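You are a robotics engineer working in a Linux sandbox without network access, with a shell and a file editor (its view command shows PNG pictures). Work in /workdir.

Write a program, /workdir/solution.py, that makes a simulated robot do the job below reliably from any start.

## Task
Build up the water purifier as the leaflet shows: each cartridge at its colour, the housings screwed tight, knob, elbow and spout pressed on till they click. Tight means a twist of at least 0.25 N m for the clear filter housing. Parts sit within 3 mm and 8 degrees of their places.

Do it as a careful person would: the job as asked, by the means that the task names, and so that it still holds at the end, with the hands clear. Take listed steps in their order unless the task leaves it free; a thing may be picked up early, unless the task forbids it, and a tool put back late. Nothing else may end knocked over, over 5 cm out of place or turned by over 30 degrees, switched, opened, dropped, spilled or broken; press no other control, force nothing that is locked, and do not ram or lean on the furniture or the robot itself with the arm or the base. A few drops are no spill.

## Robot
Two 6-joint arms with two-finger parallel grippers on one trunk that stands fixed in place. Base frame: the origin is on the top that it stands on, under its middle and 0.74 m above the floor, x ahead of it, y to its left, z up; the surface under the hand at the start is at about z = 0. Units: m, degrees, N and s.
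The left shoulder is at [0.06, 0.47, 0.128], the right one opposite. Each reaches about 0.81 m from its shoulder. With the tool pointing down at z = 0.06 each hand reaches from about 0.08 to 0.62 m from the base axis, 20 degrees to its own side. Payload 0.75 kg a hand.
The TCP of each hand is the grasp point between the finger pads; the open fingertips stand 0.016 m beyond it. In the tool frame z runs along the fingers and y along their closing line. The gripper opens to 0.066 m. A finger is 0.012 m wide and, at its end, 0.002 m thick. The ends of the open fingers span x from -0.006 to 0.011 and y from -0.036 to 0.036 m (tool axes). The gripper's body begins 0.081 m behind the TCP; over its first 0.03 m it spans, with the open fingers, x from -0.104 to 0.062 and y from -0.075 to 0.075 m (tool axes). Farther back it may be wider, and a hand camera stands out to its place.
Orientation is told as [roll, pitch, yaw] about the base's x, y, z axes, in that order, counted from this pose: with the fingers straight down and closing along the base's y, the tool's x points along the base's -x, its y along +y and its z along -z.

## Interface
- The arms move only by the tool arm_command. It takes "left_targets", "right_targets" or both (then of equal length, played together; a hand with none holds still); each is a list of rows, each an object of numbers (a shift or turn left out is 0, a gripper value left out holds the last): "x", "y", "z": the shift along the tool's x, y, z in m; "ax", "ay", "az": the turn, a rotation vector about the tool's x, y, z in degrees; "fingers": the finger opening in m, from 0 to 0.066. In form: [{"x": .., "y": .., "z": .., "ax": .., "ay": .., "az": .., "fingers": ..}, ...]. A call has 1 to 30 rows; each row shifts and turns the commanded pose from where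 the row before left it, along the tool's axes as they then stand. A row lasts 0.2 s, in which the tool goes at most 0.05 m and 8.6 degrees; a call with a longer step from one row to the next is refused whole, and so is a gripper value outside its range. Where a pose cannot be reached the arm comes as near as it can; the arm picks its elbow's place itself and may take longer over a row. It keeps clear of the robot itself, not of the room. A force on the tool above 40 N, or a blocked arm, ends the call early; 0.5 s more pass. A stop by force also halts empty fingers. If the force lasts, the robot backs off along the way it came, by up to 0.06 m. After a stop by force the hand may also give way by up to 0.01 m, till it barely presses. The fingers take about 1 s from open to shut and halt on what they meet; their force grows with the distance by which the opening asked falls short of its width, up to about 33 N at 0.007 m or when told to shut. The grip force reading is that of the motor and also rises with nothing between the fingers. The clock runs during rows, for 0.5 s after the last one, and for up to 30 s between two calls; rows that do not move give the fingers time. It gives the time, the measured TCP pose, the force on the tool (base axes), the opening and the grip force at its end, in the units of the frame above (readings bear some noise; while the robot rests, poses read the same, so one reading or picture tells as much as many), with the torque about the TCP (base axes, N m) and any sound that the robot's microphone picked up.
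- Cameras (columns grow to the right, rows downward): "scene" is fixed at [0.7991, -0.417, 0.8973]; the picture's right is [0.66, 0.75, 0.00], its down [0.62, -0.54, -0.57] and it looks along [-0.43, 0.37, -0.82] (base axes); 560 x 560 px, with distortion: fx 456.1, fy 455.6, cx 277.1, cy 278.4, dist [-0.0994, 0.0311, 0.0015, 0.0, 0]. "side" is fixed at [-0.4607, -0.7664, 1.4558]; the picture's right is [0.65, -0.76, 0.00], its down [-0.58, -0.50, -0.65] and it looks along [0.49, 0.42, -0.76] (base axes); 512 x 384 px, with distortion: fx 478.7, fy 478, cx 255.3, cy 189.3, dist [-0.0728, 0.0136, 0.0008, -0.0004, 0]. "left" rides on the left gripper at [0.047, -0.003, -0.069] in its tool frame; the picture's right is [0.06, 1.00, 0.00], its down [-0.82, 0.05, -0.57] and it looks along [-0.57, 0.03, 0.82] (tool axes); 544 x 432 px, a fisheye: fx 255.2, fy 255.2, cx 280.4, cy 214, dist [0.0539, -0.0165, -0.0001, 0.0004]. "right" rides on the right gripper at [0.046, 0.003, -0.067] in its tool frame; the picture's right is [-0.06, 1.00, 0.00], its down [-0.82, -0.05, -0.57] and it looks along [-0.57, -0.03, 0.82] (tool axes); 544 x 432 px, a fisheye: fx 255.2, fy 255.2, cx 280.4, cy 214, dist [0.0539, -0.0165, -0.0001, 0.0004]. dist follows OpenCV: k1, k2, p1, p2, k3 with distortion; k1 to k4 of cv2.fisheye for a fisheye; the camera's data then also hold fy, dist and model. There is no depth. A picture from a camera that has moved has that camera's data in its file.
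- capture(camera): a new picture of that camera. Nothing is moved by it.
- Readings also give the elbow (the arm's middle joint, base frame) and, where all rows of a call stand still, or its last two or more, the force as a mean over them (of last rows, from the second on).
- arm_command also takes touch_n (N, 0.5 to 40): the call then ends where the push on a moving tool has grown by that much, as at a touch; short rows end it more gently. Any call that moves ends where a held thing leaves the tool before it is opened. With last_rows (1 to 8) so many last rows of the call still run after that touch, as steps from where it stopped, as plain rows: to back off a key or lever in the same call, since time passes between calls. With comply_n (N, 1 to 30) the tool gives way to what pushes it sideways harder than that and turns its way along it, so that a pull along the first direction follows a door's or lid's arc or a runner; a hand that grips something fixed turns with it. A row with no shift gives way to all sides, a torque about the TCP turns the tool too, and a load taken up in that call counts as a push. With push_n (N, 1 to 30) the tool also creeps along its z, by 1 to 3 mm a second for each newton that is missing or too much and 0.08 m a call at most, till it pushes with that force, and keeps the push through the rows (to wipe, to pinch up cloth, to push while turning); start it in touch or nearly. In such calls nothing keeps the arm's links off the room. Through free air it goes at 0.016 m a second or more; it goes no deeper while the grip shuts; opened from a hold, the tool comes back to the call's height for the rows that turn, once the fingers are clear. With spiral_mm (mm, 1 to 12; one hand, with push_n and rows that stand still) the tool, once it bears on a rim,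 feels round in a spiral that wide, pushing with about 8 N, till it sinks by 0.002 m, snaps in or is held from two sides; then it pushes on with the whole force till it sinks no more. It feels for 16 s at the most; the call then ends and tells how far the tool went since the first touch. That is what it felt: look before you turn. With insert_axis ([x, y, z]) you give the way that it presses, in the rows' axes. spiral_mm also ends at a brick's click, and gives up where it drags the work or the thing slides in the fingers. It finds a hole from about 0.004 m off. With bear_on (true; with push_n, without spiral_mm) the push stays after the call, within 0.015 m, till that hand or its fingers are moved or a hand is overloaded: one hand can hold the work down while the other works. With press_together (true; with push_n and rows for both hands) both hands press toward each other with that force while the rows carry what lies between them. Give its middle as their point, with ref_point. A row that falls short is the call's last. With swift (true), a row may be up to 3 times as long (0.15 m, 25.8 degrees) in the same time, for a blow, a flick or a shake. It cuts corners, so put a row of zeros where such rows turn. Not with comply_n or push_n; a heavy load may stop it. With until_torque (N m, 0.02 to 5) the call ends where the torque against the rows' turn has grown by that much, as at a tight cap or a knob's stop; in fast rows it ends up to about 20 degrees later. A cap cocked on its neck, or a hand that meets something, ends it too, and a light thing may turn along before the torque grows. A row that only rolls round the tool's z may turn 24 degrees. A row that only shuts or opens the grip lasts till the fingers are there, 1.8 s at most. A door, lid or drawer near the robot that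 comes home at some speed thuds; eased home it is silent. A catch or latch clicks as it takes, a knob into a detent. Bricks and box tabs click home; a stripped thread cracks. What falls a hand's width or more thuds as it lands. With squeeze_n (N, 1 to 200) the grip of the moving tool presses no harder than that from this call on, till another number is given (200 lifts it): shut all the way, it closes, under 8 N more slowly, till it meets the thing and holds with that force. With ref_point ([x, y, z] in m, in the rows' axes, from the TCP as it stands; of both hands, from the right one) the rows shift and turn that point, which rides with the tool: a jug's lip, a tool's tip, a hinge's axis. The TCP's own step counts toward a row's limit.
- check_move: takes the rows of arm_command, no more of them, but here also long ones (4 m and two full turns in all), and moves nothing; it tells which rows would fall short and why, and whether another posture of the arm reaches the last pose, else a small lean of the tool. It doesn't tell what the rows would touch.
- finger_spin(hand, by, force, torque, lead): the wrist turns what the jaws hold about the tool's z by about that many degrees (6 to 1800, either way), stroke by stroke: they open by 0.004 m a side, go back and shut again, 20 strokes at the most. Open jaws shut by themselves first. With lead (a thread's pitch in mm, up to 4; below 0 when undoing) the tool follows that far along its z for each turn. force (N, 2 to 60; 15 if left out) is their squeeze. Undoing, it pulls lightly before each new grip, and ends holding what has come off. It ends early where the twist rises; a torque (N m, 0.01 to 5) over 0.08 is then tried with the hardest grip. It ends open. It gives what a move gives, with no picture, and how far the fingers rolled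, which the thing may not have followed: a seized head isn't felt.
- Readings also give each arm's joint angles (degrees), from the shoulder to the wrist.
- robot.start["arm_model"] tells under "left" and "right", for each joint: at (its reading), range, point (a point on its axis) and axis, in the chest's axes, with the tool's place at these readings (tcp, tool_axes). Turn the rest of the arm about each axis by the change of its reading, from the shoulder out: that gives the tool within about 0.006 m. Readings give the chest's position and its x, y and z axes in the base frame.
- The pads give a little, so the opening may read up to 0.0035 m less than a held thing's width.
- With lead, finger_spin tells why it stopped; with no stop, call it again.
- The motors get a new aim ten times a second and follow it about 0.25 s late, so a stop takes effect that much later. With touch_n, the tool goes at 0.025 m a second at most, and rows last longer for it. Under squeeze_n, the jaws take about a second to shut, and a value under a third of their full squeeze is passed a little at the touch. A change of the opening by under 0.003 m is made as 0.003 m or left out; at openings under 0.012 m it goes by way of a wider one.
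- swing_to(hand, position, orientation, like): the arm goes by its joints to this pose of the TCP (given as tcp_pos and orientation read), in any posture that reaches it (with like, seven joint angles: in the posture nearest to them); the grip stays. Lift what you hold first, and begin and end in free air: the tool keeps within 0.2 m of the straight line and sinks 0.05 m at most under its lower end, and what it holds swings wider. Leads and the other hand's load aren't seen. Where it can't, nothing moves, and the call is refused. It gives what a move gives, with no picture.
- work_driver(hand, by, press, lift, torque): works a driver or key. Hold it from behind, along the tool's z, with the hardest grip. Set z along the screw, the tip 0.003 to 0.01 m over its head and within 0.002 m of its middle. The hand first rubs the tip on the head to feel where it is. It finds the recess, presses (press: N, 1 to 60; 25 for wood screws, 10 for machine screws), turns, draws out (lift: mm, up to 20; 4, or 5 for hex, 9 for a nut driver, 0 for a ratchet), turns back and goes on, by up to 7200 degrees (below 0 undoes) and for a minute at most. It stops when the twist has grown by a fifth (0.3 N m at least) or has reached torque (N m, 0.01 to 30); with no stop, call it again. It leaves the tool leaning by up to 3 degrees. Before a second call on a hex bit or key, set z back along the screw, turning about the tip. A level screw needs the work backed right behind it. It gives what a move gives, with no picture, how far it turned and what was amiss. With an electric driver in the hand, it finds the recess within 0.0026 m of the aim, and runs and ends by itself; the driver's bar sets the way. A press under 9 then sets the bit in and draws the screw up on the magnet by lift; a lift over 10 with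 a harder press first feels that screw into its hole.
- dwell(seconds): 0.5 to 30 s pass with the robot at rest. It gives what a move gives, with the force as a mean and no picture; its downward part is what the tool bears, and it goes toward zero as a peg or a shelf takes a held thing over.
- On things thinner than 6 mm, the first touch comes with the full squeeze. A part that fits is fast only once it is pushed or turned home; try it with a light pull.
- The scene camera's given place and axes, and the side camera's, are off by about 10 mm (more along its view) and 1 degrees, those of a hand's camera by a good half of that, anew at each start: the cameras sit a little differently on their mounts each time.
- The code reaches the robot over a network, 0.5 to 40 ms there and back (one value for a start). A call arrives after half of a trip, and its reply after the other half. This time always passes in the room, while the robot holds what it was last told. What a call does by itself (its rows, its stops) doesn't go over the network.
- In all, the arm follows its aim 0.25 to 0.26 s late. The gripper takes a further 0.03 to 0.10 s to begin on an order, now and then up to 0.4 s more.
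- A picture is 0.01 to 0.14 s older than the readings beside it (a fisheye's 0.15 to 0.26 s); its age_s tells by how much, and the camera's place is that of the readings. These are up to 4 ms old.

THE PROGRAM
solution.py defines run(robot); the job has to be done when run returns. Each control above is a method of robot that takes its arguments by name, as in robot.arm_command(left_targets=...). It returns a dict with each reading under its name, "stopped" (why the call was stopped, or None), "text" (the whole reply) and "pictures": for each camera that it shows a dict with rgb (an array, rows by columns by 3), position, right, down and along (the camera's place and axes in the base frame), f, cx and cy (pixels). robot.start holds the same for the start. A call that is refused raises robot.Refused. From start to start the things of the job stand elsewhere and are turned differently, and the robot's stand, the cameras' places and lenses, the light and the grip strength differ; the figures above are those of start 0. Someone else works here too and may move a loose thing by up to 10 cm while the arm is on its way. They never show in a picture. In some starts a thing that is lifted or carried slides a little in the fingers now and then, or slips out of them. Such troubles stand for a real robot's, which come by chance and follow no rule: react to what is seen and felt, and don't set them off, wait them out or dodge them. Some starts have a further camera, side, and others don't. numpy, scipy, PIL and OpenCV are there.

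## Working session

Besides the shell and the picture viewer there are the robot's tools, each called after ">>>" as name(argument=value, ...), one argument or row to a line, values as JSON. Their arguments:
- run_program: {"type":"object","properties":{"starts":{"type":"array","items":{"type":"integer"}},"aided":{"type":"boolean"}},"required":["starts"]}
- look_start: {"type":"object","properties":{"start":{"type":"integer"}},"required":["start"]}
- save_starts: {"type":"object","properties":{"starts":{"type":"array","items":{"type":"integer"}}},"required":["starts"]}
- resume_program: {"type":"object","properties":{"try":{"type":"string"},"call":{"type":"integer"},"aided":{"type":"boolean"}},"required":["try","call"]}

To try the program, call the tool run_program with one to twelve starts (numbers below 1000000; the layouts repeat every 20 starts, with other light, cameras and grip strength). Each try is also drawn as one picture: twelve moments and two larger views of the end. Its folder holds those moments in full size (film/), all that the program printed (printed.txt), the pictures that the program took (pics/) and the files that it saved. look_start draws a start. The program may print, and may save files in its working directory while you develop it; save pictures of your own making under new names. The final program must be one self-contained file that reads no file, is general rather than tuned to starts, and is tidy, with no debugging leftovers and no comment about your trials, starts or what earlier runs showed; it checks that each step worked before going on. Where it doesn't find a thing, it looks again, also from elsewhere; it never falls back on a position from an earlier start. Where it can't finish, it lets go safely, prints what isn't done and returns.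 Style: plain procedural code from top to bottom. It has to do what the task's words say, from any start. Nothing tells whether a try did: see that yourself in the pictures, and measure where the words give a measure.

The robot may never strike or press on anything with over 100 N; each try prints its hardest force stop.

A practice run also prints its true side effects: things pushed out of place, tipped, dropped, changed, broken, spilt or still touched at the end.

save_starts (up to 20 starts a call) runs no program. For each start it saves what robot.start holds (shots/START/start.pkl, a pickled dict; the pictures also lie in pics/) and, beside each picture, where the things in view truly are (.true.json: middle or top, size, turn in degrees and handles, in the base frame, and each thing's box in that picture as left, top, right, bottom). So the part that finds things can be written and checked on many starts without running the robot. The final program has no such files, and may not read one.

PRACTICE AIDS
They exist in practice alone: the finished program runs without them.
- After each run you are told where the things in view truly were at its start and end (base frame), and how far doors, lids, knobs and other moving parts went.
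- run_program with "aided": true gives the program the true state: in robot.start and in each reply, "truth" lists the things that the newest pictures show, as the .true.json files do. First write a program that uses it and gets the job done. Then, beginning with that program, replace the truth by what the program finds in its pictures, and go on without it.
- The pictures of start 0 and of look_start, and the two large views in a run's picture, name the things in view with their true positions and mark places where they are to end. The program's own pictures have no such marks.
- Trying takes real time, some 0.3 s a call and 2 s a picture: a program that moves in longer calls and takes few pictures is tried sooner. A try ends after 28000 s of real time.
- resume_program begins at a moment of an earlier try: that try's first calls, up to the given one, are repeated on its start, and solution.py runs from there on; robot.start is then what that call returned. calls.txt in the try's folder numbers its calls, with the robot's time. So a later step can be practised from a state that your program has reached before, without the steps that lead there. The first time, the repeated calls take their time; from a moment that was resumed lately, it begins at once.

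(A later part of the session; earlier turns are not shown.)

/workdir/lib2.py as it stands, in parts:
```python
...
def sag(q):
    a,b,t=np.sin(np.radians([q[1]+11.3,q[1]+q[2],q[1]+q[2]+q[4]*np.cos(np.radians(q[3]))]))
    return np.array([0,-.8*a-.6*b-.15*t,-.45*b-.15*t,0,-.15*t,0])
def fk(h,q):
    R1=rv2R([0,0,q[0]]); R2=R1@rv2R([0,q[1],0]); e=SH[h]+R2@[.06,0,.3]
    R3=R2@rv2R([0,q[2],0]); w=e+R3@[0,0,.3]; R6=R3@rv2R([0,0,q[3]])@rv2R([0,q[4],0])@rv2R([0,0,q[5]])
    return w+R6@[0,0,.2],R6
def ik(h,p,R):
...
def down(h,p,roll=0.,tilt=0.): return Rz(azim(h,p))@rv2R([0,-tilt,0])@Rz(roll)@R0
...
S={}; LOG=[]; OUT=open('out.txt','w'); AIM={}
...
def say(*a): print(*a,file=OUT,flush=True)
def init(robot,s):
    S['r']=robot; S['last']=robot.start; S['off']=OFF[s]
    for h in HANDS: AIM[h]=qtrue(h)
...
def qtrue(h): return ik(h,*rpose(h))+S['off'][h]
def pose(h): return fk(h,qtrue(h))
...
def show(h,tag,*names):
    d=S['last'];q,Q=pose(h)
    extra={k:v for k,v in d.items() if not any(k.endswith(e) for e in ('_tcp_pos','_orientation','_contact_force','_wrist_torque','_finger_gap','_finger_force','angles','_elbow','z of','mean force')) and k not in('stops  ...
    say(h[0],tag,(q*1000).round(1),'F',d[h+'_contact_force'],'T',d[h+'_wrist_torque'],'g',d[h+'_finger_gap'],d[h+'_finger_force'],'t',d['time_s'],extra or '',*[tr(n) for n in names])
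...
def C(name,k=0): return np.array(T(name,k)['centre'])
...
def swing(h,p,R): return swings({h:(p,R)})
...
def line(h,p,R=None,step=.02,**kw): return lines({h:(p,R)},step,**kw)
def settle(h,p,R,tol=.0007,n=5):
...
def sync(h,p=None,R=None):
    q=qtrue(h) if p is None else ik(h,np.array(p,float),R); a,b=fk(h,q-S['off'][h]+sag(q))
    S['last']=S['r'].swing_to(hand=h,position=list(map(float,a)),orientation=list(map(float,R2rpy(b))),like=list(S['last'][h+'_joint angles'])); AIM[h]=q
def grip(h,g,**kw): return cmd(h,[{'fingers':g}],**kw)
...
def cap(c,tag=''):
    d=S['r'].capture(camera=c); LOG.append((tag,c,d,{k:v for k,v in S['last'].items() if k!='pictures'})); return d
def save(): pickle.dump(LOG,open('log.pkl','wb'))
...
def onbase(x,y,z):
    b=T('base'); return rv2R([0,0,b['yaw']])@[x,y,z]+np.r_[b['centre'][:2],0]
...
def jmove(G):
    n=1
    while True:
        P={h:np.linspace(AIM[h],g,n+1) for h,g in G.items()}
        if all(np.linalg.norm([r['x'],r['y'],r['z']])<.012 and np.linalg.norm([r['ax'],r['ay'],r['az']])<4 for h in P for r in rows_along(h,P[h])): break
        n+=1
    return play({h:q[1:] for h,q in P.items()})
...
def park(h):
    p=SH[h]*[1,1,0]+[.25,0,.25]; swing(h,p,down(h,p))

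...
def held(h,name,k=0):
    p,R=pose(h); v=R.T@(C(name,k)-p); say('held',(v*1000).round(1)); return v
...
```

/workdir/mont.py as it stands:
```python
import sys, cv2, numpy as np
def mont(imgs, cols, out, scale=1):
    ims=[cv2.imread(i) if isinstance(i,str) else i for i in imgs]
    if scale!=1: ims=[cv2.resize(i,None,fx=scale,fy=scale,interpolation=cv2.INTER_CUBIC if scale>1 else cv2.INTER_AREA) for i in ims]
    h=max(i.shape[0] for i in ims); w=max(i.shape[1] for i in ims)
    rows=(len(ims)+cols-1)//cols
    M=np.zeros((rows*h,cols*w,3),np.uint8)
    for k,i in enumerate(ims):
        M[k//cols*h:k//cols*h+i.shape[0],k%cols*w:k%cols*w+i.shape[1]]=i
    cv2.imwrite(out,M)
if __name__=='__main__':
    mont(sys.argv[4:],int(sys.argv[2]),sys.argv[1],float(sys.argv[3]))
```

View /workdir/v/a.png

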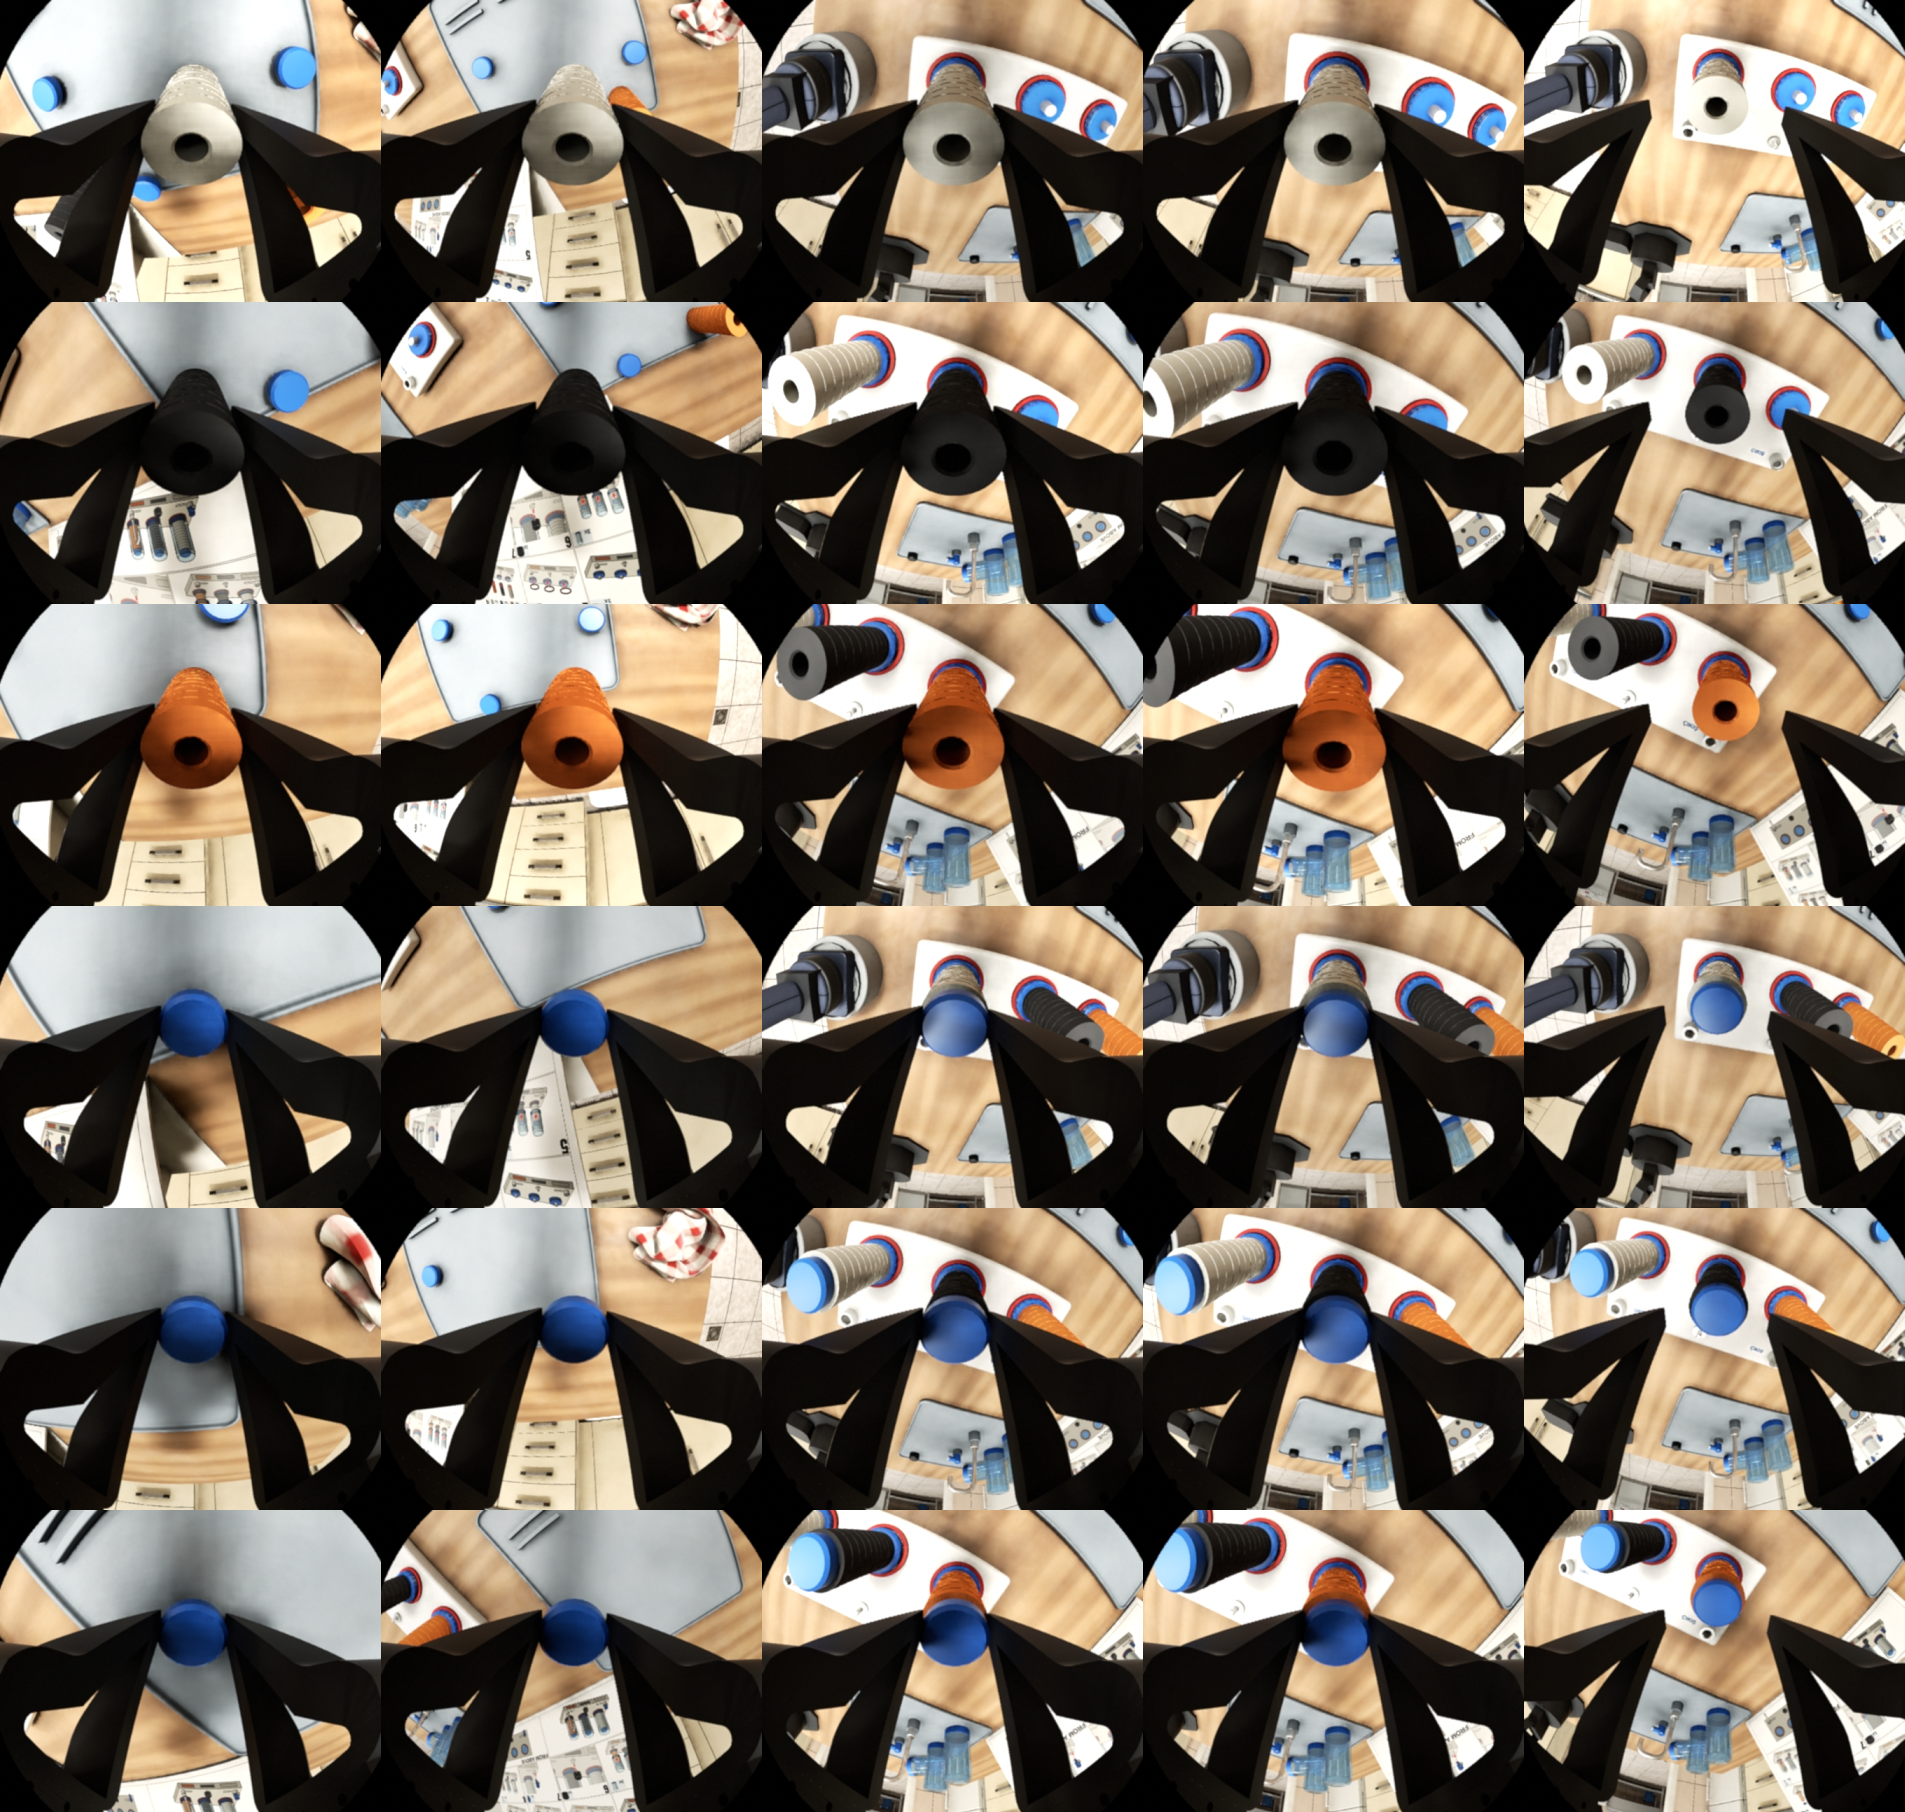

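```bash
cd /workdir && cat lib2.py > solution.py; cat >> solution.py <<'E'
def run(robot):
    init(robot,3)
    for h in HANDS: sync(h)
    line('left',pose('left')[0]+[0,.05,.03]); park('left'); h='right'
    for k in (0,1):
        name=('housing',k); c=C(*name); R=down(h,c,0,30); p=np.r_[c[:2],.092]
        swing(h,p-R[:,2]*.07+[0,0,.08],R); sync(h,p-R[:,2]*.07,R); cap(h,'pre'); line(h,p-R[:,2]*.04,R); settle(h,p-R[:,2]*.04,R,.001,2); line(h,p,R,.008); settle(h,p,R,.001,2); grip(h,0.)
        show(h,'shut',name); cap(h,'shut')
        line(h,p+[0,0,.17]); show(h,'lift',name); v=held(h,*name); cap(h,'held')
        b=onbase(.088*(k-1),.028,.057); R=down(h,b,0,30)
        swing(h,b+[0,0,.165]-R@v,R); sync(h,b+[0,0,.15]-R@v,R); v=held(h,*name); settle(h,b+[0,0,.15]-R@v,R,.001,2); cap(h,'over')
        line(h,b+[0,0,.05]-R@v,R,.012); settle(h,b+[0,0,.05]-R@v,R); show(h,'over',name); say('boss',b*1000); cap(h,'over')
        for z in (.044,.04,.036,.03): line(h,b+[0,0,z]-R@v,R,.003); show(h,f'down {z}',name)
        cap(h,'down'); grip(h,.066); show(h,'open',name); line(h,pose(h)[0]-R[:,2]*.06+[0,0,.03]); show(h,'left it',name); cap(h,'done')
        c=C(*name); p=np.r_[c[:2],c[2]+.057-.012]; R=down(h,p)
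        line(h,p+[0,0,.04],R); sync(h,p+[0,0,.035],R); settle(h,p+[0,0,.035],R,.001,2); line(h,p,R,.008); settle(h,p,R,.001,2); show(h,'round',name); cap(h,'round')
        for i in range(4):
            S['last']=robot.finger_spin(hand=h,by=180 if k==0 else 720,force=20,torque=.4,**({'lead':2} if k else {})); show(h,'spin',name)
            if S['last']['stopped']: break
        say(S['last']['text'][-700:])
        sync(h); grip(h,.066); line(h,pose(h)[0]+[0,0,.05]); cap(h,'done'); show(h,'end',name,'base')
    save()
E
```

```text
(no output)
```

>>> resume_program(
  try="015_start3",
  call=240,
  aided=true,
)

```text
start 3: the program ran to its end; ended at 432 s after 90 calls; force stops 0; side effects: none; picture: runs/016_start3/film.png
truly, at the start (base frame, m): purifier base middle [0.359, -0.014, 0.029], turned 43.0 degrees; red sealing ring middle [0.31, 0.373, 0.013], turned -90.0 degrees; white filter cartridge middle [0.446, 0.319, 0.047], turned 173.0 degrees; blue cartridge stopper middle [0.528, 0.237, 0.013], turned -92.0 degrees; red sealing ring middle [0.31, 0.285, 0.013], turned -90.0 degrees; black filter cartridge middle [0.499, 0.174, 0.047], turned -107.0 degrees; blue cartridge stopper middle [0.448, 0.398, 0.013], turned 116.0 degrees; red sealing ring middle [0.31, 0.197, 0.013], turned -90.0 degrees; orange filter cartridge middle [0.511, 0.367, 0.047], turned 28.0 degrees; blue cartridge stopper middle [0.395, 0.197, 0.013], turned -90.0 degrees; clear filter housing middle [0.48, -0.237, 0.061], turned -90.0 degrees; clear filter housing middle [0.48, -0.325, 0.061], turned -90.0 degrees; clear filter housing middle [0.49, -0.399, 0.032], turned 139.0 degrees; blue inlet elbow middle [0.373, -0.35, 0.022], turned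 -90.0 degrees; black flow knob middle [0.289, -0.427, 0.014], turned 29.0 degrees; swan neck spout middle [0.359, -0.255, 0.076], turned -90.0 degrees
truly, at the end (base frame, m): purifier base middle [0.23, -0.01, 0.029], turned 2.0 degrees; red sealing ring middle [0.14, 0.015, 0.032], turned -74.0 degrees; white filter cartridge middle [0.141, 0.015, 0.087], turned 114.0 degrees; blue cartridge stopper middle [0.141, 0.015, 0.13], turned -145.0 degrees; red sealing ring middle [0.23, 0.019, 0.032], turned -70.0 degrees; black filter cartridge middle [0.229, 0.018, 0.087], turned -141.0 degrees; blue cartridge stopper middle [0.229, 0.019, 0.131], turned 57.0 degrees; red sealing ring middle [0.317, 0.022, 0.032], turned -58.0 degrees; orange filter cartridge middle [0.317, 0.022, 0.087], turned -15.0 degrees; blue cartridge stopper middle [0.317, 0.022, 0.131], turned -110.0 degrees; clear filter housing middle [0.141, 0.015, 0.099], turned 172.0 degrees; clear filter housing middle [0.229, 0.018, 0.101], turned 175.0 degrees; clear filter housing middle [0.49, -0.399, 0.032], turned 139.0 degrees; blue inlet elbow middle [0.373, -0.35, 0.022], turned -90.0 degrees; black flow knob middle [0.289, -0.427, 0.014], turned 29.0 degrees; swan neck spout middle [0.359, -0.255, 0.076], turned -90.0 degrees
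```

```bash
cd /workdir && d=$(ls -d runs/*|tail -1); cat $d/out.txt; python3 mont.py v/a.png 5 0.7 $(ls $d/pics/*_right.png | tail -18); tail -1 $d/calls.txt
```

```text
  settle [1.2, 1.1, 0.8]
  settle [2.7, 3.2, 2.9]
r shut [ 479.5 -237.    91.3] F [-0.6, 0.2, 5.4] T [0.05, -0.06, -0.01] g 0.0553 32.8 t 284.4  | ('housing', 0) [ 480. -237.   61.] y-90.0 t0 [0.004, 0.118]
r lift [ 480.3 -237.5  258.3] F [-5.8, -4.8, -7.4] T [0.07, -0.23, -0.04] g 0.0553 33.1 t 286.7  | ('housing', 0) [ 480. -237.  228.] y-90.0 t0 [0.171, 0.285]
held [15.   0.5 26.3]
held [11.4  4.  31.5]
  settle [7.4, 1.8, 1.6]
  settle [1.5, 1.0, 1.0, 1.0, 0.8, 1.2]
r over [143.    9.4 139.5] F [-1.1, -1.9, -4.0] T [-0.18, -0.05, 0.0] g 0.0553 32.7 t 297.8  | ('housing', 0) [141.  16. 106.] y-39.0 t0 [0.049, 0.164]
boss [141.07642131  15.91178745  57.        ]
r down 0.044 [143.1   9.3 133.7] F [-1.5, -1.7, 8.8] T [-0.14, 0.05, 0.06] g 0.0554 33.3 t 298.8  | ('housing', 0) [141.  16. 101.] y-39.0 t0 [0.043, 0.158]
r down 0.04 [143.1   9.5 133.6] F [-0.4, -4.7, 14.1] T [-0.41, -0.07, 0.05] g 0.0553 33.1 t 299.7  | ('housing', 0) [141.  16. 101.] y-39.0 t0 [0.043, 0.158]
r down 0.036 [143.1   9.3 133.5] F [-1.3, -6.8, 16.6] T [-0.39, -0.05, 0.08] g 0.0553 32.6 t 300.9  | ('housing', 0) [141.  16. 101.] y-39.0 t0 [0.043, 0.158]
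r down 0.03 [143.    9.7 133.5] F [-2.9, -13.4, 18.5] T [-0.35, -0.16, 0.01] g 0.0553 32.3 t 302.4  | ('housing', 0) [141.  16. 101.] y-39.0 t0 [0.043, 0.158]
r open [143.5  10.3 121.1] F [-0.4, 0.7, 4.0] T [-0.28, -0.01, 0.02] g 0.066 0.0 t 303.4  | ('housing', 0) [141.  16. 101.] y-39.0 t0 [0.044, 0.158]
r left it [139.7 -18.5 200.8] F [1.8, 1.1, -5.8] T [0.27, 0.03, 0.0] g 0.066 0.0 t 304.9  | ('housing', 0) [141.  16. 101.] y-39.0 t0 [0.044, 0.158]
  settle [3.4, 1.4, 2.1]
  settle [2.0, 1.5, 1.1]
r round [141.4  15.3 144.7] F [0.6, -1.6, -6.2] T [0.24, 0.05, -0.01] g 0.066 0.0 t 312.1  | ('housing', 0) [141.  16. 101.] y-39.0 t0 [0.044, 0.158]
r spin [144.8  14.9 171.7] F [-2.7, -12.1, -6.2] T [0.27, -0.04, 0.04] g 0.066 0.0 t 349.8 {'stopped': 'the force on the tool changed by as much as was asked; the commanded pose is now the measured one', 'fingers rolled': 151.0, 'strokes': 3} | ('housing', 0) [141.  15.  99.] y172.0 t0 [0.042, 0.156]
4]
left_finger_gap: 0.0503
left_finger_force: 0.0
left_joint angles: [-0.2, -21.0, 0.0, 107.2, 1.5, 94.1, 0.4]
left_elbow: [0.0081, 0.47, 0.4291]
right_tcp_pos: [0.1473, 0.0058, 0.1755]
right_orientation: [-1.1, -2.3, -96.0]
right_contact_force: [-2.7, -12.1, -6.2]
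right_wrist_torque: [0.27, -0.04, 0.04]
right_finger_gap: 0.066
right_finger_force: 0.0
right_joint angles: [79.2, 27.7, 0.0, 60.6, 0.9, 94.0, 175.2]
right_elbow: [0.0958, -0.2811, 0.3657]
chest position: [0.0001, -0.0001, 0.1281]
chest axes: [[1.0, 0.0, 0.0], [0.0, 1.0, 0.0], [0.0, 0.0, 1.0]]
stopped: the force on the tool changed by as much as was asked; the commanded pose is now the measured one
fingers rolled: 151.0
strokes: 3
r end [144.6  13.3 223.3] F [-3.3, -17.4, -7.8] T [0.25, -0.02, -0.01] g 0.066 0.0 t 352.4  | ('housing', 0) [141.  15.  99.] y172.0 t0 [0.042, 0.156] | base [230. -10.  29.] y2.0 t0 [0.0, 0.058]
  settle [0.9]
  settle [1.0, 0.2]
r shut [ 480.1 -324.4   91.6] F [-5.8, -2.0, 0.1] T [-0.03, -0.04, 0.04] g 0.0542 32.7 t 362.6  | ('housing', 1) [ 480. -326.   61.] y-90.0 t0 [0.004, 0.118]
r lift [ 480.7 -325.3  258.5] F [1.9, -0.4, -7.9] T [0.09, -0.22, -0.01] g 0.0542 32.5 t 365.0  | ('housing', 1) [ 480. -326.  228.] y-89.0 t0 [0.171, 0.285]
held [15.8 -0.6 26.1]
held [12.3  3.3 31.3]
  settle [7.6, 2.9, 0.4]
  settle [1.2, 1.3, 0.6]
r over [230.   12.3 140.5] F [-2.2, -8.3, -5.1] T [0.11, 0.02, -0.02] g 0.0542 33.0 t 374.3  | ('housing', 1) [229.  18. 107.] y-37.0 t0 [0.05, 0.164]
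boss [229.02281409  17.98294316  57.        ]
r down 0.044 [230.9  12.9 135.8] F [0.6, 2.2, 3.5] T [-0.27, 0.17, -0.01] g 0.0542 32.7 t 375.5  | ('housing', 1) [230.  18. 103.] y-37.0 t0 [0.045, 0.16]
r down 0.04 [229.4  12.3 134.9] F [-1.0, -0.7, 11.8] T [-0.42, 0.13, 0.07] g 0.054 32.1 t 376.4  | ('housing', 1) [229.  18. 101.] y-36.0 t0 [0.043, 0.158]
r down 0.036 [229.4  12.2 134.9] F [-1.5, -1.8, 14.6] T [-0.45, -0.02, 0.04] g 0.054 32.3 t 377.5  | ('housing', 1) [229.  18. 101.] y-36.0 t0 [0.043, 0.158]
r down 0.03 [229.3  12.6 134.8] F [-4.5, -9.6, 20.1] T [-0.4, -0.01, -0.06] g 0.054 32.5 t 379.1  | ('housing', 1) [229.  19. 101.] y-36.0 t0 [0.043, 0.158]
r open [232.7  12.  122.5] F [1.1, 0.8, 4.4] T [-0.29, 0.15, 0.03] g 0.0659 0.0 t 380.0  | ('housing', 1) [229.  18. 101.] y-36.0 t0 [0.044, 0.158]
r left it [224.  -16.  202.4] F [0.3, 0.8, -7.0] T [0.26, -0.03, -0.02] g 0.066 0.0 t 381.6  | ('housing', 1) [229.  18. 101.] y-36.0 t0 [0.044, 0.158]
  settle [3.5, 1.3, 1.2]
  settle [2.6, 1.6, 0.3]
r round [228.9  18.1 145.6] F [0.2, 1.9, -4.0] T [-0.12, 0.02, 0.03] g 0.066 0.0 t 388.4  | ('housing', 1) [229.  18. 101.] y-36.0 t0 [0.044, 0.158]
r spin [232.2  17.8 155. ] F [-2.0, -5.4, -5.2] T [0.23, -0.09, 0.02] g 0.066 0.1 t 429.5 {'stopped': 'the force on the tool changed by as much as was asked; the commanded pose is now the measured one', 'fingers rolled': 151.0, 'strokes': 3} | ('housing', 1) [229.  18. 101.] y175.0 t0 [0.044, 0.158]
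01]
left_finger_gap: 0.0503
left_finger_force: 0.0
left_joint angles: [-0.2, -21.0, 0.0, 107.2, 1.5, 94.1, 0.4]
left_elbow: [0.0081, 0.47, 0.4291]
right_tcp_pos: [0.2335, 0.0083, 0.1589]
right_orientation: [-1.7, -1.8, -105.5]
right_contact_force: [-2.0, -5.4, -5.2]
right_wrist_torque: [0.23, -0.09, 0.02]
right_finger_gap: 0.066
right_finger_force: 0.1
right_joint angles: [69.5, 33.7, 0.0, 53.6, 1.5, 94.6, 175.1]
right_elbow: [0.1361, -0.2679, 0.344]
chest position: [0.0001, -0.0001, 0.1281]
chest axes: [[1.0, 0.0, 0.0], [0.0, 1.0, 0.0], [0.0, 0.0, 1.0]]
stopped: the force on the tool changed by as much as was asked; the commanded pose is now the measured one
fingers rolled: 151.0
strokes: 3
r end [232.5  17.6 207.7] F [-7.0, -18.7, -9.0] T [0.21, -0.13, -0.04] g 0.066 0.1 t 432.1  | ('housing', 1) [229.  18. 101.] y175.0 t0 [0.044, 0.158] | base [230. -10.  29.] y2.0 t0 [0.0, 0.058]
330 432.1 s capture
```

View /workdir/v/a.png

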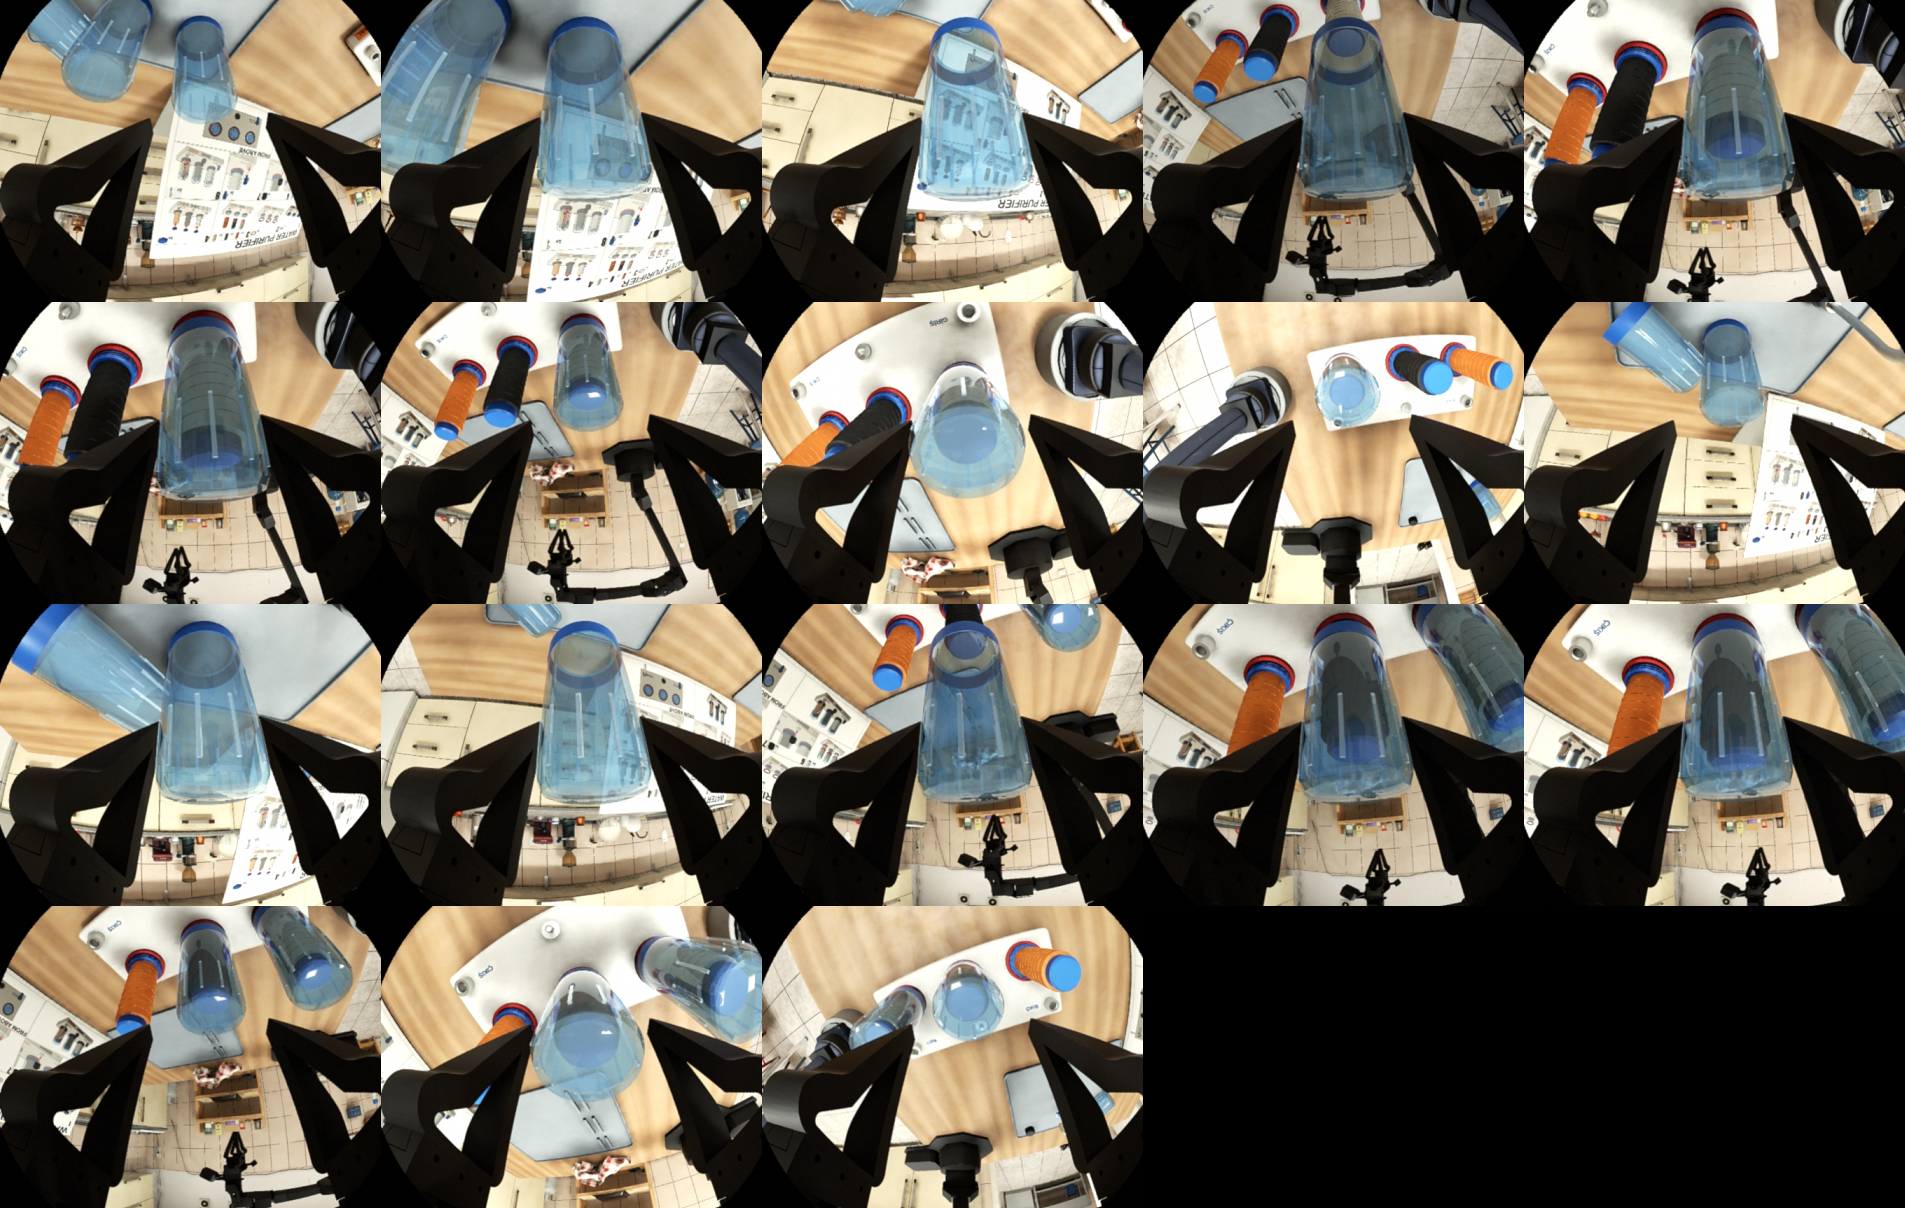

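```bash
cd /workdir && cat lib2.py > solution.py; cat >> solution.py <<'E'
def rollto(h,q6,rate=23,dz=0.,**kw):
    q=AIM[h].copy(); n=int(abs(q6-q[5])/rate)+1; d=(q6-q[5])/n
    r=S['r'].arm_command(**{h+'_targets':[{'az':float(d)}|({'z':dz/n} if dz else {})]*n},**kw); S['last']=r
    if r['stopped']: AIM[h]=qtrue(h)-sag(qtrue(h))
    else:
        p,R=fk(h,q); AIM[h]=ik(h,p+R[:,2]*dz,R); AIM[h][5]=q6
    return r
def run(robot):
    init(robot,3)
    for h in HANDS: sync(h)
    h='right'
    for k in (1,0):
        name=('housing',k)
        for i in range(5):
            c=C(*name); p=np.r_[c[:2],c[2]+.057-.010]; R=down(h,p,150)
            if i==0:
                rollto(h,-150); swing(h,p+[0,0,.04],R); sync(h,p+[0,0,.035],R); settle(h,p+[0,0,.035],R,.001,2); line(h,p,R,.008)
            else: rollto(h,-150); sync(h,p,R)
            settle(h,p,R,.001,2); grip(h,0.,squeeze_n=15); show(h,'shut',name)
            line(h,pose(h)[0]-[0,0,.003]); done=False
            for j in range(5):
                r=rollto(h,AIM[h][5]+60,rate=6,dz=.0006,until_torque=.35); show(h,f'q6 {qtrue(h)[5]:.1f}',name)
                if r['stopped']: done=True; break
            if done:
                for j in range(4): rollto(h,AIM[h][5]+1.5); show(h,f'more {AIM[h][5]:.1f} {qtrue(h)[5]:.1f}',name)
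            jmove({h:qtrue(h)}); grip(h,.066)
            if done: break
        line(h,pose(h)[0]+[0,0,.05]); cap(h,'done'); show(h,'end',name,'base')
    save()
E
```

```text
(no output)
```

>>> resume_program(
  try="016_start3",
  call=329,
  aided=true,
)

```text
start 3: the program ran to its end; ended at 629 s after 119 calls; force stops 0; side effects: none; picture: runs/017_start3/film.png
truly, at the start (base frame, m): purifier base middle [0.359, -0.014, 0.029], turned 43.0 degrees; red sealing ring middle [0.31, 0.373, 0.013], turned -90.0 degrees; white filter cartridge middle [0.446, 0.319, 0.047], turned 173.0 degrees; blue cartridge stopper middle [0.528, 0.237, 0.013], turned -92.0 degrees; red sealing ring middle [0.31, 0.285, 0.013], turned -90.0 degrees; black filter cartridge middle [0.499, 0.174, 0.047], turned -107.0 degrees; blue cartridge stopper middle [0.448, 0.398, 0.013], turned 116.0 degrees; red sealing ring middle [0.31, 0.197, 0.013], turned -90.0 degrees; orange filter cartridge middle [0.511, 0.367, 0.047], turned 28.0 degrees; blue cartridge stopper middle [0.395, 0.197, 0.013], turned -90.0 degrees; clear filter housing middle [0.48, -0.237, 0.061], turned -90.0 degrees; clear filter housing middle [0.48, -0.325, 0.061], turned -90.0 degrees; clear filter housing middle [0.49, -0.399, 0.032], turned 139.0 degrees; blue inlet elbow middle [0.373, -0.35, 0.022], turned -90.0 degrees; black flow knob middle [0.289, -0.427, 0.014], turned 29.0 degrees; swan neck spout middle [0.359, -0.255, 0.076], turned -90.0 degrees
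truly, at the end (base frame, m): purifier base middle [0.225, 0.002, 0.029], turned -3.0 degrees; red sealing ring middle [0.138, 0.035, 0.032], turned -79.0 degrees; white filter cartridge middle [0.138, 0.035, 0.087], turned 109.0 degrees; blue cartridge stopper middle [0.139, 0.035, 0.13], turned -150.0 degrees; red sealing ring middle [0.227, 0.03, 0.032], turned -75.0 degrees; black filter cartridge middle [0.226, 0.03, 0.087], turned -146.0 degrees; blue cartridge stopper middle [0.226, 0.03, 0.131], turned 52.0 degrees; red sealing ring middle [0.314, 0.025, 0.032], turned -63.0 degrees; orange filter cartridge middle [0.314, 0.026, 0.087], turned -22.0 degrees; blue cartridge stopper middle [0.315, 0.026, 0.131], turned -117.0 degrees; clear filter housing middle [0.139, 0.034, 0.091], turned -65.0 degrees; clear filter housing middle [0.226, 0.03, 0.091], turned 163.0 degrees; clear filter housing middle [0.49, -0.399, 0.032], turned 139.0 degrees; blue inlet elbow middle [0.373, -0.35, 0.022], turned -90.0 degrees; black flow knob middle [0.289, -0.427, 0.014], turned 29.0 degrees; swan neck spout middle [0.359, -0.255, 0.076], turned -90.0 degrees
```

```bash
cd /workdir && d=$(ls -d runs/*|tail -1); cat $d/out.txt | grep -v settle | cut -c1-260; tail -1 $d/calls.txt
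```

```text
r shut [230.7  17.9 147.9] F [8.4, 21.8, 4.9] T [-0.58, -0.13, -0.06] g 0.0546 12.5 t 443.0  | ('housing', 1) [229.  18. 101.] y176.0 t0 [0.044, 0.158]
r q6 -90.8 [230.3  18.9 146.7] F [2.8, 8.8, 0.0] T [-0.5, 0.3, 0.07] g 0.0547 13.0 t 446.6  | ('housing', 1) [229.  18. 100.] y117.0 t0 [0.043, 0.157]
r q6 -30.5 [231.5  20.1 146.7] F [4.3, 11.2, -0.1] T [-0.27, 0.31, 0.08] g 0.0547 12.9 t 449.4  | ('housing', 1) [229.  18. 100.] y56.0 t0 [0.043, 0.157]
r q6 29.4 [232.8  19.4 145.9] F [5.8, 13.5, 7.2] T [-0.38, -0.22, 0.09] g 0.0546 12.6 t 452.1  | ('housing', 1) [229.  18.  99.] y-4.0 t0 [0.042, 0.156]
r q6 89.1 [233.1  18.6 144.9] F [3.9, 6.9, 2.8] T [-0.16, -0.12, 0.04] g 0.0547 12.8 t 454.9  | ('housing', 1) [229.  18.  99.] y-64.0 t0 [0.042, 0.156]
r q6 149.2 [232.3  17.6 144.4] F [5.9, 14.6, 8.4] T [-0.36, 0.1, 0.05] g 0.0547 12.6 t 457.6  | ('housing', 1) [229.  18.  98.] y-124.0 t0 [0.041, 0.155]
r shut [230.2  17.6 144.9] F [-5.5, -15.3, -0.3] T [0.31, -0.16, -0.06] g 0.0544 12.4 t 466.9  | ('housing', 1) [229.  18.  98.] y-123.0 t0 [0.041, 0.155]
r q6 -90.9 [229.7  19.5 143.8] F [2.8, 5.7, 5.6] T [-0.55, 0.15, 0.1] g 0.0544 12.0 t 470.4  | ('housing', 1) [229.  18.  98.] y178.0 t0 [0.041, 0.155]
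r q6 -30.6 [231.6  20.7 143.5] F [7.1, 18.4, 9.3] T [-0.24, -0.03, 0.07] g 0.0544 12.2 t 473.1  | ('housing', 1) [229.  18.  97.] y117.0 t0 [0.04, 0.154]
r q6 29.7 [233.3  19.8 142.8] F [-3.0, -9.5, 0.1] T [0.46, -0.27, 0.03] g 0.0543 15.7 t 475.9  | ('housing', 1) [229.  18.  97.] y56.0 t0 [0.04, 0.154]
r q6 89.2 [233.5  18.  141.8] F [1.8, -1.2, 2.3] T [-0.12, -0.21, 0.05] g 0.0543 16.2 t 478.6  | ('housing', 1) [229.  18.  96.] y-3.0 t0 [0.039, 0.153]
r q6 149.3 [232.2  17.2 141.3] F [3.9, 7.3, 7.9] T [-0.15, -0.25, 0.11] g 0.0543 16.5 t 481.5  | ('housing', 1) [229.  18.  96.] y-63.0 t0 [0.039, 0.153]
r shut [230.   17.5 142.8] F [-2.9, -8.6, -0.5] T [0.22, -0.22, -0.03] g 0.0541 12.6 t 490.6  | ('housing', 1) [229.  18.  96.] y-63.0 t0 [0.039, 0.153]
r q6 -90.6 [229.8  19.6 141.8] F [5.9, 16.1, 9.4] T [-0.42, 0.17, 0.1] g 0.0541 12.7 t 494.1  | ('housing', 1) [229.  18.  95.] y-122.0 t0 [0.038, 0.152]
r q6 -31.1 [231.6  20.9 141.6] F [-1.2, -3.0, -0.6] T [0.27, -0.33, 0.07] g 0.0542 12.7 t 496.8  | ('housing', 1) [229.  18.  95.] y179.0 t0 [0.038, 0.152]
r q6 29.5 [233.4  19.9 141.1] F [4.8, 9.9, 7.1] T [-0.11, 0.01, 0.06] g 0.0542 12.6 t 499.6  | ('housing', 1) [229.  18.  94.] y118.0 t0 [0.037, 0.151]
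r q6 89.3 [233.4  18.1 140.2] F [3.2, 5.2, 6.6] T [0.37, -0.07, 0.07] g 0.0542 13.6 t 502.3  | ('housing', 1) [229.  18.  94.] y58.0 t0 [0.037, 0.151]
r q6 149.4 [232.3  17.  139.2] F [4.1, 9.6, 10.9] T [-0.21, 0.01, 0.07] g 0.0542 13.1 t 505.1  | ('housing', 1) [229.  18.  93.] y-2.0 t0 [0.036, 0.15]
r shut [230.8  18.  139.1] F [0.0, -2.8, 2.9] T [0.0, 0.2, 0.01] g 0.0546 16.3 t 515.0  | ('housing', 1) [229.  18.  93.] y-2.0 t0 [0.036, 0.15]
r q6 -90.8 [230.7  19.4 138.4] F [2.7, 5.5, 7.1] T [-0.58, 0.18, 0.09] g 0.0546 16.0 t 518.4  | ('housing', 1) [229.  18.  93.] y-61.0 t0 [0.036, 0.15]
r q6 -30.6 [231.6  20.  138. ] F [3.0, 6.0, 4.6] T [-0.2, -0.04, 0.05] g 0.0546 16.0 t 521.1  | ('housing', 1) [229.  18.  92.] y-121.0 t0 [0.035, 0.149]
r q6 29.2 [233.   19.6 137.3] F [5.5, 14.2, 8.9] T [-0.58, -0.4, 0.09] g 0.0546 16.6 t 523.9  | ('housing', 1) [229.  18.  92.] y179.0 t0 [0.035, 0.149]
r q6 43.6 [232.1  18.9 137. ] F [1.2, 7.0, 4.7] T [-0.34, 0.12, -0.42] g 0.0547 14.9 t 525.3 {'stopped': 'stopped in row 5 (right hand): the torque grew by the amount asked; the commanded pose is now the measured one', 'stopped in row 5 (right hand)': 'the tor
r more 45.1 43.5 [232.1  18.9 137. ] F [0.2, 4.8, 1.4] T [-0.36, -0.03, -0.18] g 0.0546 15.3 t 526.0  | ('housing', 1) [229.  18.  91.] y169.0 t0 [0.034, 0.148]
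r more 46.6 43.5 [232.1  18.9 137. ] F [1.8, 4.4, 2.8] T [-0.41, 0.0, 0.06] g 0.0546 15.0 t 526.8  | ('housing', 1) [229.  18.  91.] y169.0 t0 [0.034, 0.148]
r more 48.1 43.5 [232.1  18.9 137. ] F [4.3, 10.1, 5.5] T [-0.5, 0.08, 0.35] g 0.0546 14.6 t 527.5  | ('housing', 1) [229.  18.  91.] y169.0 t0 [0.034, 0.148]
r more 49.6 43.6 [232.1  18.9 137. ] F [5.1, 10.4, 6.6] T [-0.3, 0.11, 0.52] g 0.0546 15.1 t 528.2  | ('housing', 1) [229.  18.  91.] y169.0 t0 [0.034, 0.148]
r end [232.6  20.6 197.2] F [-7.2, -17.8, -8.3] T [0.16, -0.16, -0.04] g 0.0656 0.0 t 531.7  | ('housing', 1) [229.  18.  91.] y169.0 t0 [0.034, 0.148] | base [230. -10.  29.] y2.0 t0 [0.0, 0.058]
r shut [143.5  13.5 146.1] F [-0.2, -2.9, 2.4] T [0.08, -0.12, -0.05] g 0.0556 12.5 t 540.4  | ('housing', 0) [141.  14.  99.] y173.0 t0 [0.042, 0.156]
r q6 -90.9 [142.9  14.2 145.5] F [0.2, 2.2, 6.8] T [-0.45, -0.09, 0.08] g 0.0556 12.5 t 543.8  | ('housing', 0) [141.  14.  99.] y114.0 t0 [0.042, 0.156]
r q6 -30.8 [143.6  15.  144.8] F [-0.3, 0.1, 3.4] T [0.09, -0.25, 0.09] g 0.0557 13.1 t 546.7  | ('housing', 0) [141.  14.  98.] y54.0 t0 [0.041, 0.155]
r q6 29.1 [144.9  14.9 143.8] F [0.3, 1.1, 5.1] T [0.14, -0.28, 0.11] g 0.0556 12.5 t 549.4  | ('housing', 0) [141.  14.  98.] y-6.0 t0 [0.041, 0.155]
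r q6 89.2 [145.1  14.  142.9] F [0.1, -1.0, 7.9] T [0.12, -0.04, 0.1] g 0.0556 12.5 t 552.1  | ('housing', 0) [141.  14.  97.] y-66.0 t0 [0.04, 0.154]
r q6 149.0 [144.5  13.1 142.3] F [-0.5, -3.2, 8.6] T [0.24, -0.21, 0.05] g 0.0556 13.0 t 554.9  | ('housing', 0) [141.  15.  97.] y-126.0 t0 [0.04, 0.154]
r shut [144.   14.1 144. ] F [0.0, -5.5, 0.6] T [0.06, 0.08, 0.01] g 0.0552 13.1 t 564.0  | ('housing', 0) [141.  14.  97.] y-123.0 t0 [0.04, 0.154]
r q6 -90.5 [143.7  14.1 143. ] F [1.4, 7.2, 10.6] T [-0.36, 0.09, 0.04] g 0.0552 12.8 t 567.4  | ('housing', 0) [141.  14.  96.] y178.0 t0 [0.039, 0.153]
r q6 -30.7 [144.   14.4 142.3] F [-0.6, -4.9, 5.0] T [-0.04, -0.02, 0.08] g 0.0552 12.7 t 570.2  | ('housing', 0) [141.  14.  96.] y118.0 t0 [0.039, 0.153]
r q6 29.3 [144.2  14.5 141.4] F [1.9, 5.1, 9.8] T [-0.11, -0.12, 0.08] g 0.0552 12.4 t 573.0  | ('housing', 0) [141.  15.  95.] y58.0 t0 [0.038, 0.152]
r q6 89.3 [144.1  14.3 140.8] F [-1.1, -10.4, 3.5] T [-0.19, -0.06, 0.07] g 0.0546 15.3 t 575.8  | ('housing', 0) [141.  14.  95.] y-1.0 t0 [0.038, 0.152]
r q6 149.4 [144.3  14.1 140.3] F [0.1, -4.1, 7.3] T [-0.02, -0.07, 0.07] g 0.0546 15.9 t 578.5  | ('housing', 0) [141.  14.  94.] y-61.0 t0 [0.037, 0.151]
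r shut [144.1  14.  141.6] F [-0.5, -9.1, -0.3] T [0.17, 0.06, -0.1] g 0.0547 13.0 t 587.5  | ('housing', 0) [141.  14.  94.] y-60.0 t0 [0.037, 0.151]
r q6 -90.9 [143.9  14.4 140.9] F [1.7, 7.4, 13.8] T [-0.47, -0.05, 0.07] g 0.0547 12.5 t 591.0  | ('housing', 0) [141.  15.  94.] y-119.0 t0 [0.037, 0.151]
r q6 -30.4 [144.   14.6 140.4] F [1.5, 7.3, 10.9] T [-0.4, 0.24, 0.05] g 0.0547 12.8 t 593.7  | ('housing', 0) [141.  14.  93.] y-179.0 t0 [0.036, 0.15]
r q6 29.2 [144.3  14.4 139.5] F [-1.7, -6.3, 5.1] T [0.09, -0.2, 0.01] g 0.0547 12.8 t 596.4  | ('housing', 0) [141.  14.  93.] y122.0 t0 [0.036, 0.15]
r q6 89.0 [144.2  14.3 138.7] F [-0.6, -2.9, 6.8] T [-0.24, -0.09, 0.08] g 0.0547 12.6 t 599.1  | ('housing', 0) [141.  14.  92.] y62.0 t0 [0.035, 0.149]
r q6 149.1 [144.3  14.2 138. ] F [1.1, 5.4, 11.1] T [-0.25, -0.04, 0.04] g 0.0547 12.1 t 601.9  | ('housing', 0) [141.  15.  92.] y2.0 t0 [0.035, 0.149]
r shut [145.9  16.3 140.1] F [-1.4, -10.4, 0.0] T [0.31, 0.02, 0.06] g 0.0545 12.4 t 611.0  | ('housing', 0) [141.  15.  92.] y4.0 t0 [0.035, 0.149]
r q6 -91.3 [147.2  13.8 139.5] F [1.5, -2.7, 9.5] T [0.22, -0.2, 0.15] g 0.0544 15.9 t 614.5  | ('housing', 0) [141.  15.  92.] y-55.0 t0 [0.035, 0.149]
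r q6 -31.2 [152.2  11.1 141.6] F [2.4, -2.6, 15.3] T [-0.2, 0.39, 0.16] g 0.036 10.8 t 619.2  | ('housing', 0) [140.  31.  94.] y-61.0 t6 [0.034, 0.155]
r q6 -17.8 [147.6  11.9 140.1] F [0.8, -3.4, 3.0] T [0.37, -0.04, 0.06] g 0.0167 12.1 t 621.2 {'stopped': 'stopped in row 3 (right hand): the held thing left the tool; the commanded pose is now the measured one', 'stopped in row 3 (right hand)': 'the held thin
r more -16.3 -18.2 [148.1  11.8 140.1] F [0.0, -2.2, 2.5] T [0.09, -0.13, 0.35] g 0.0159 13.8 t 622.0  | ('housing', 0) [140.  38.  96.] y-60.0 t10 [0.033, 0.158]
r more -14.5 -14.5 [145.7   8.7 140.2] F [-1.9, -11.0, -1.4] T [0.33, 0.06, 0.0] g 0.0 25.2 t 623.6 {'stopped': 'stopped in row 1 (right hand): the held thing left the tool; the commanded pose is now the measured one', 'stopped in row 1 (right hand)': 'the hel
r more -13.0 -13.5 [145.5   8.7 140.2] F [-0.9, -2.1, 1.0] T [0.34, -0.14, 0.03] g 0.0 25.7 t 624.4  | ('housing', 0) [140.  38.  96.] y-61.0 t10 [0.033, 0.158]
r more -11.5 -11.9 [145.3   8.8 140.2] F [-1.1, -6.2, -2.0] T [0.3, -0.06, 0.01] g 0.0 26.1 t 625.3  | ('housing', 0) [140.  38.  96.] y-61.0 t10 [0.033, 0.158]
r end [163.6   8.  202.3] F [-3.5, -12.0, -6.8] T [0.28, 0.06, 0.03] g 0.0658 0.1 t 628.7  | ('housing', 0) [139.  34.  91.] y-65.0 t0 [0.034, 0.148] | base [225.   2.  29.] y-3.0 t0 [0.0, 0.058]
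448 628.8 s capture
```

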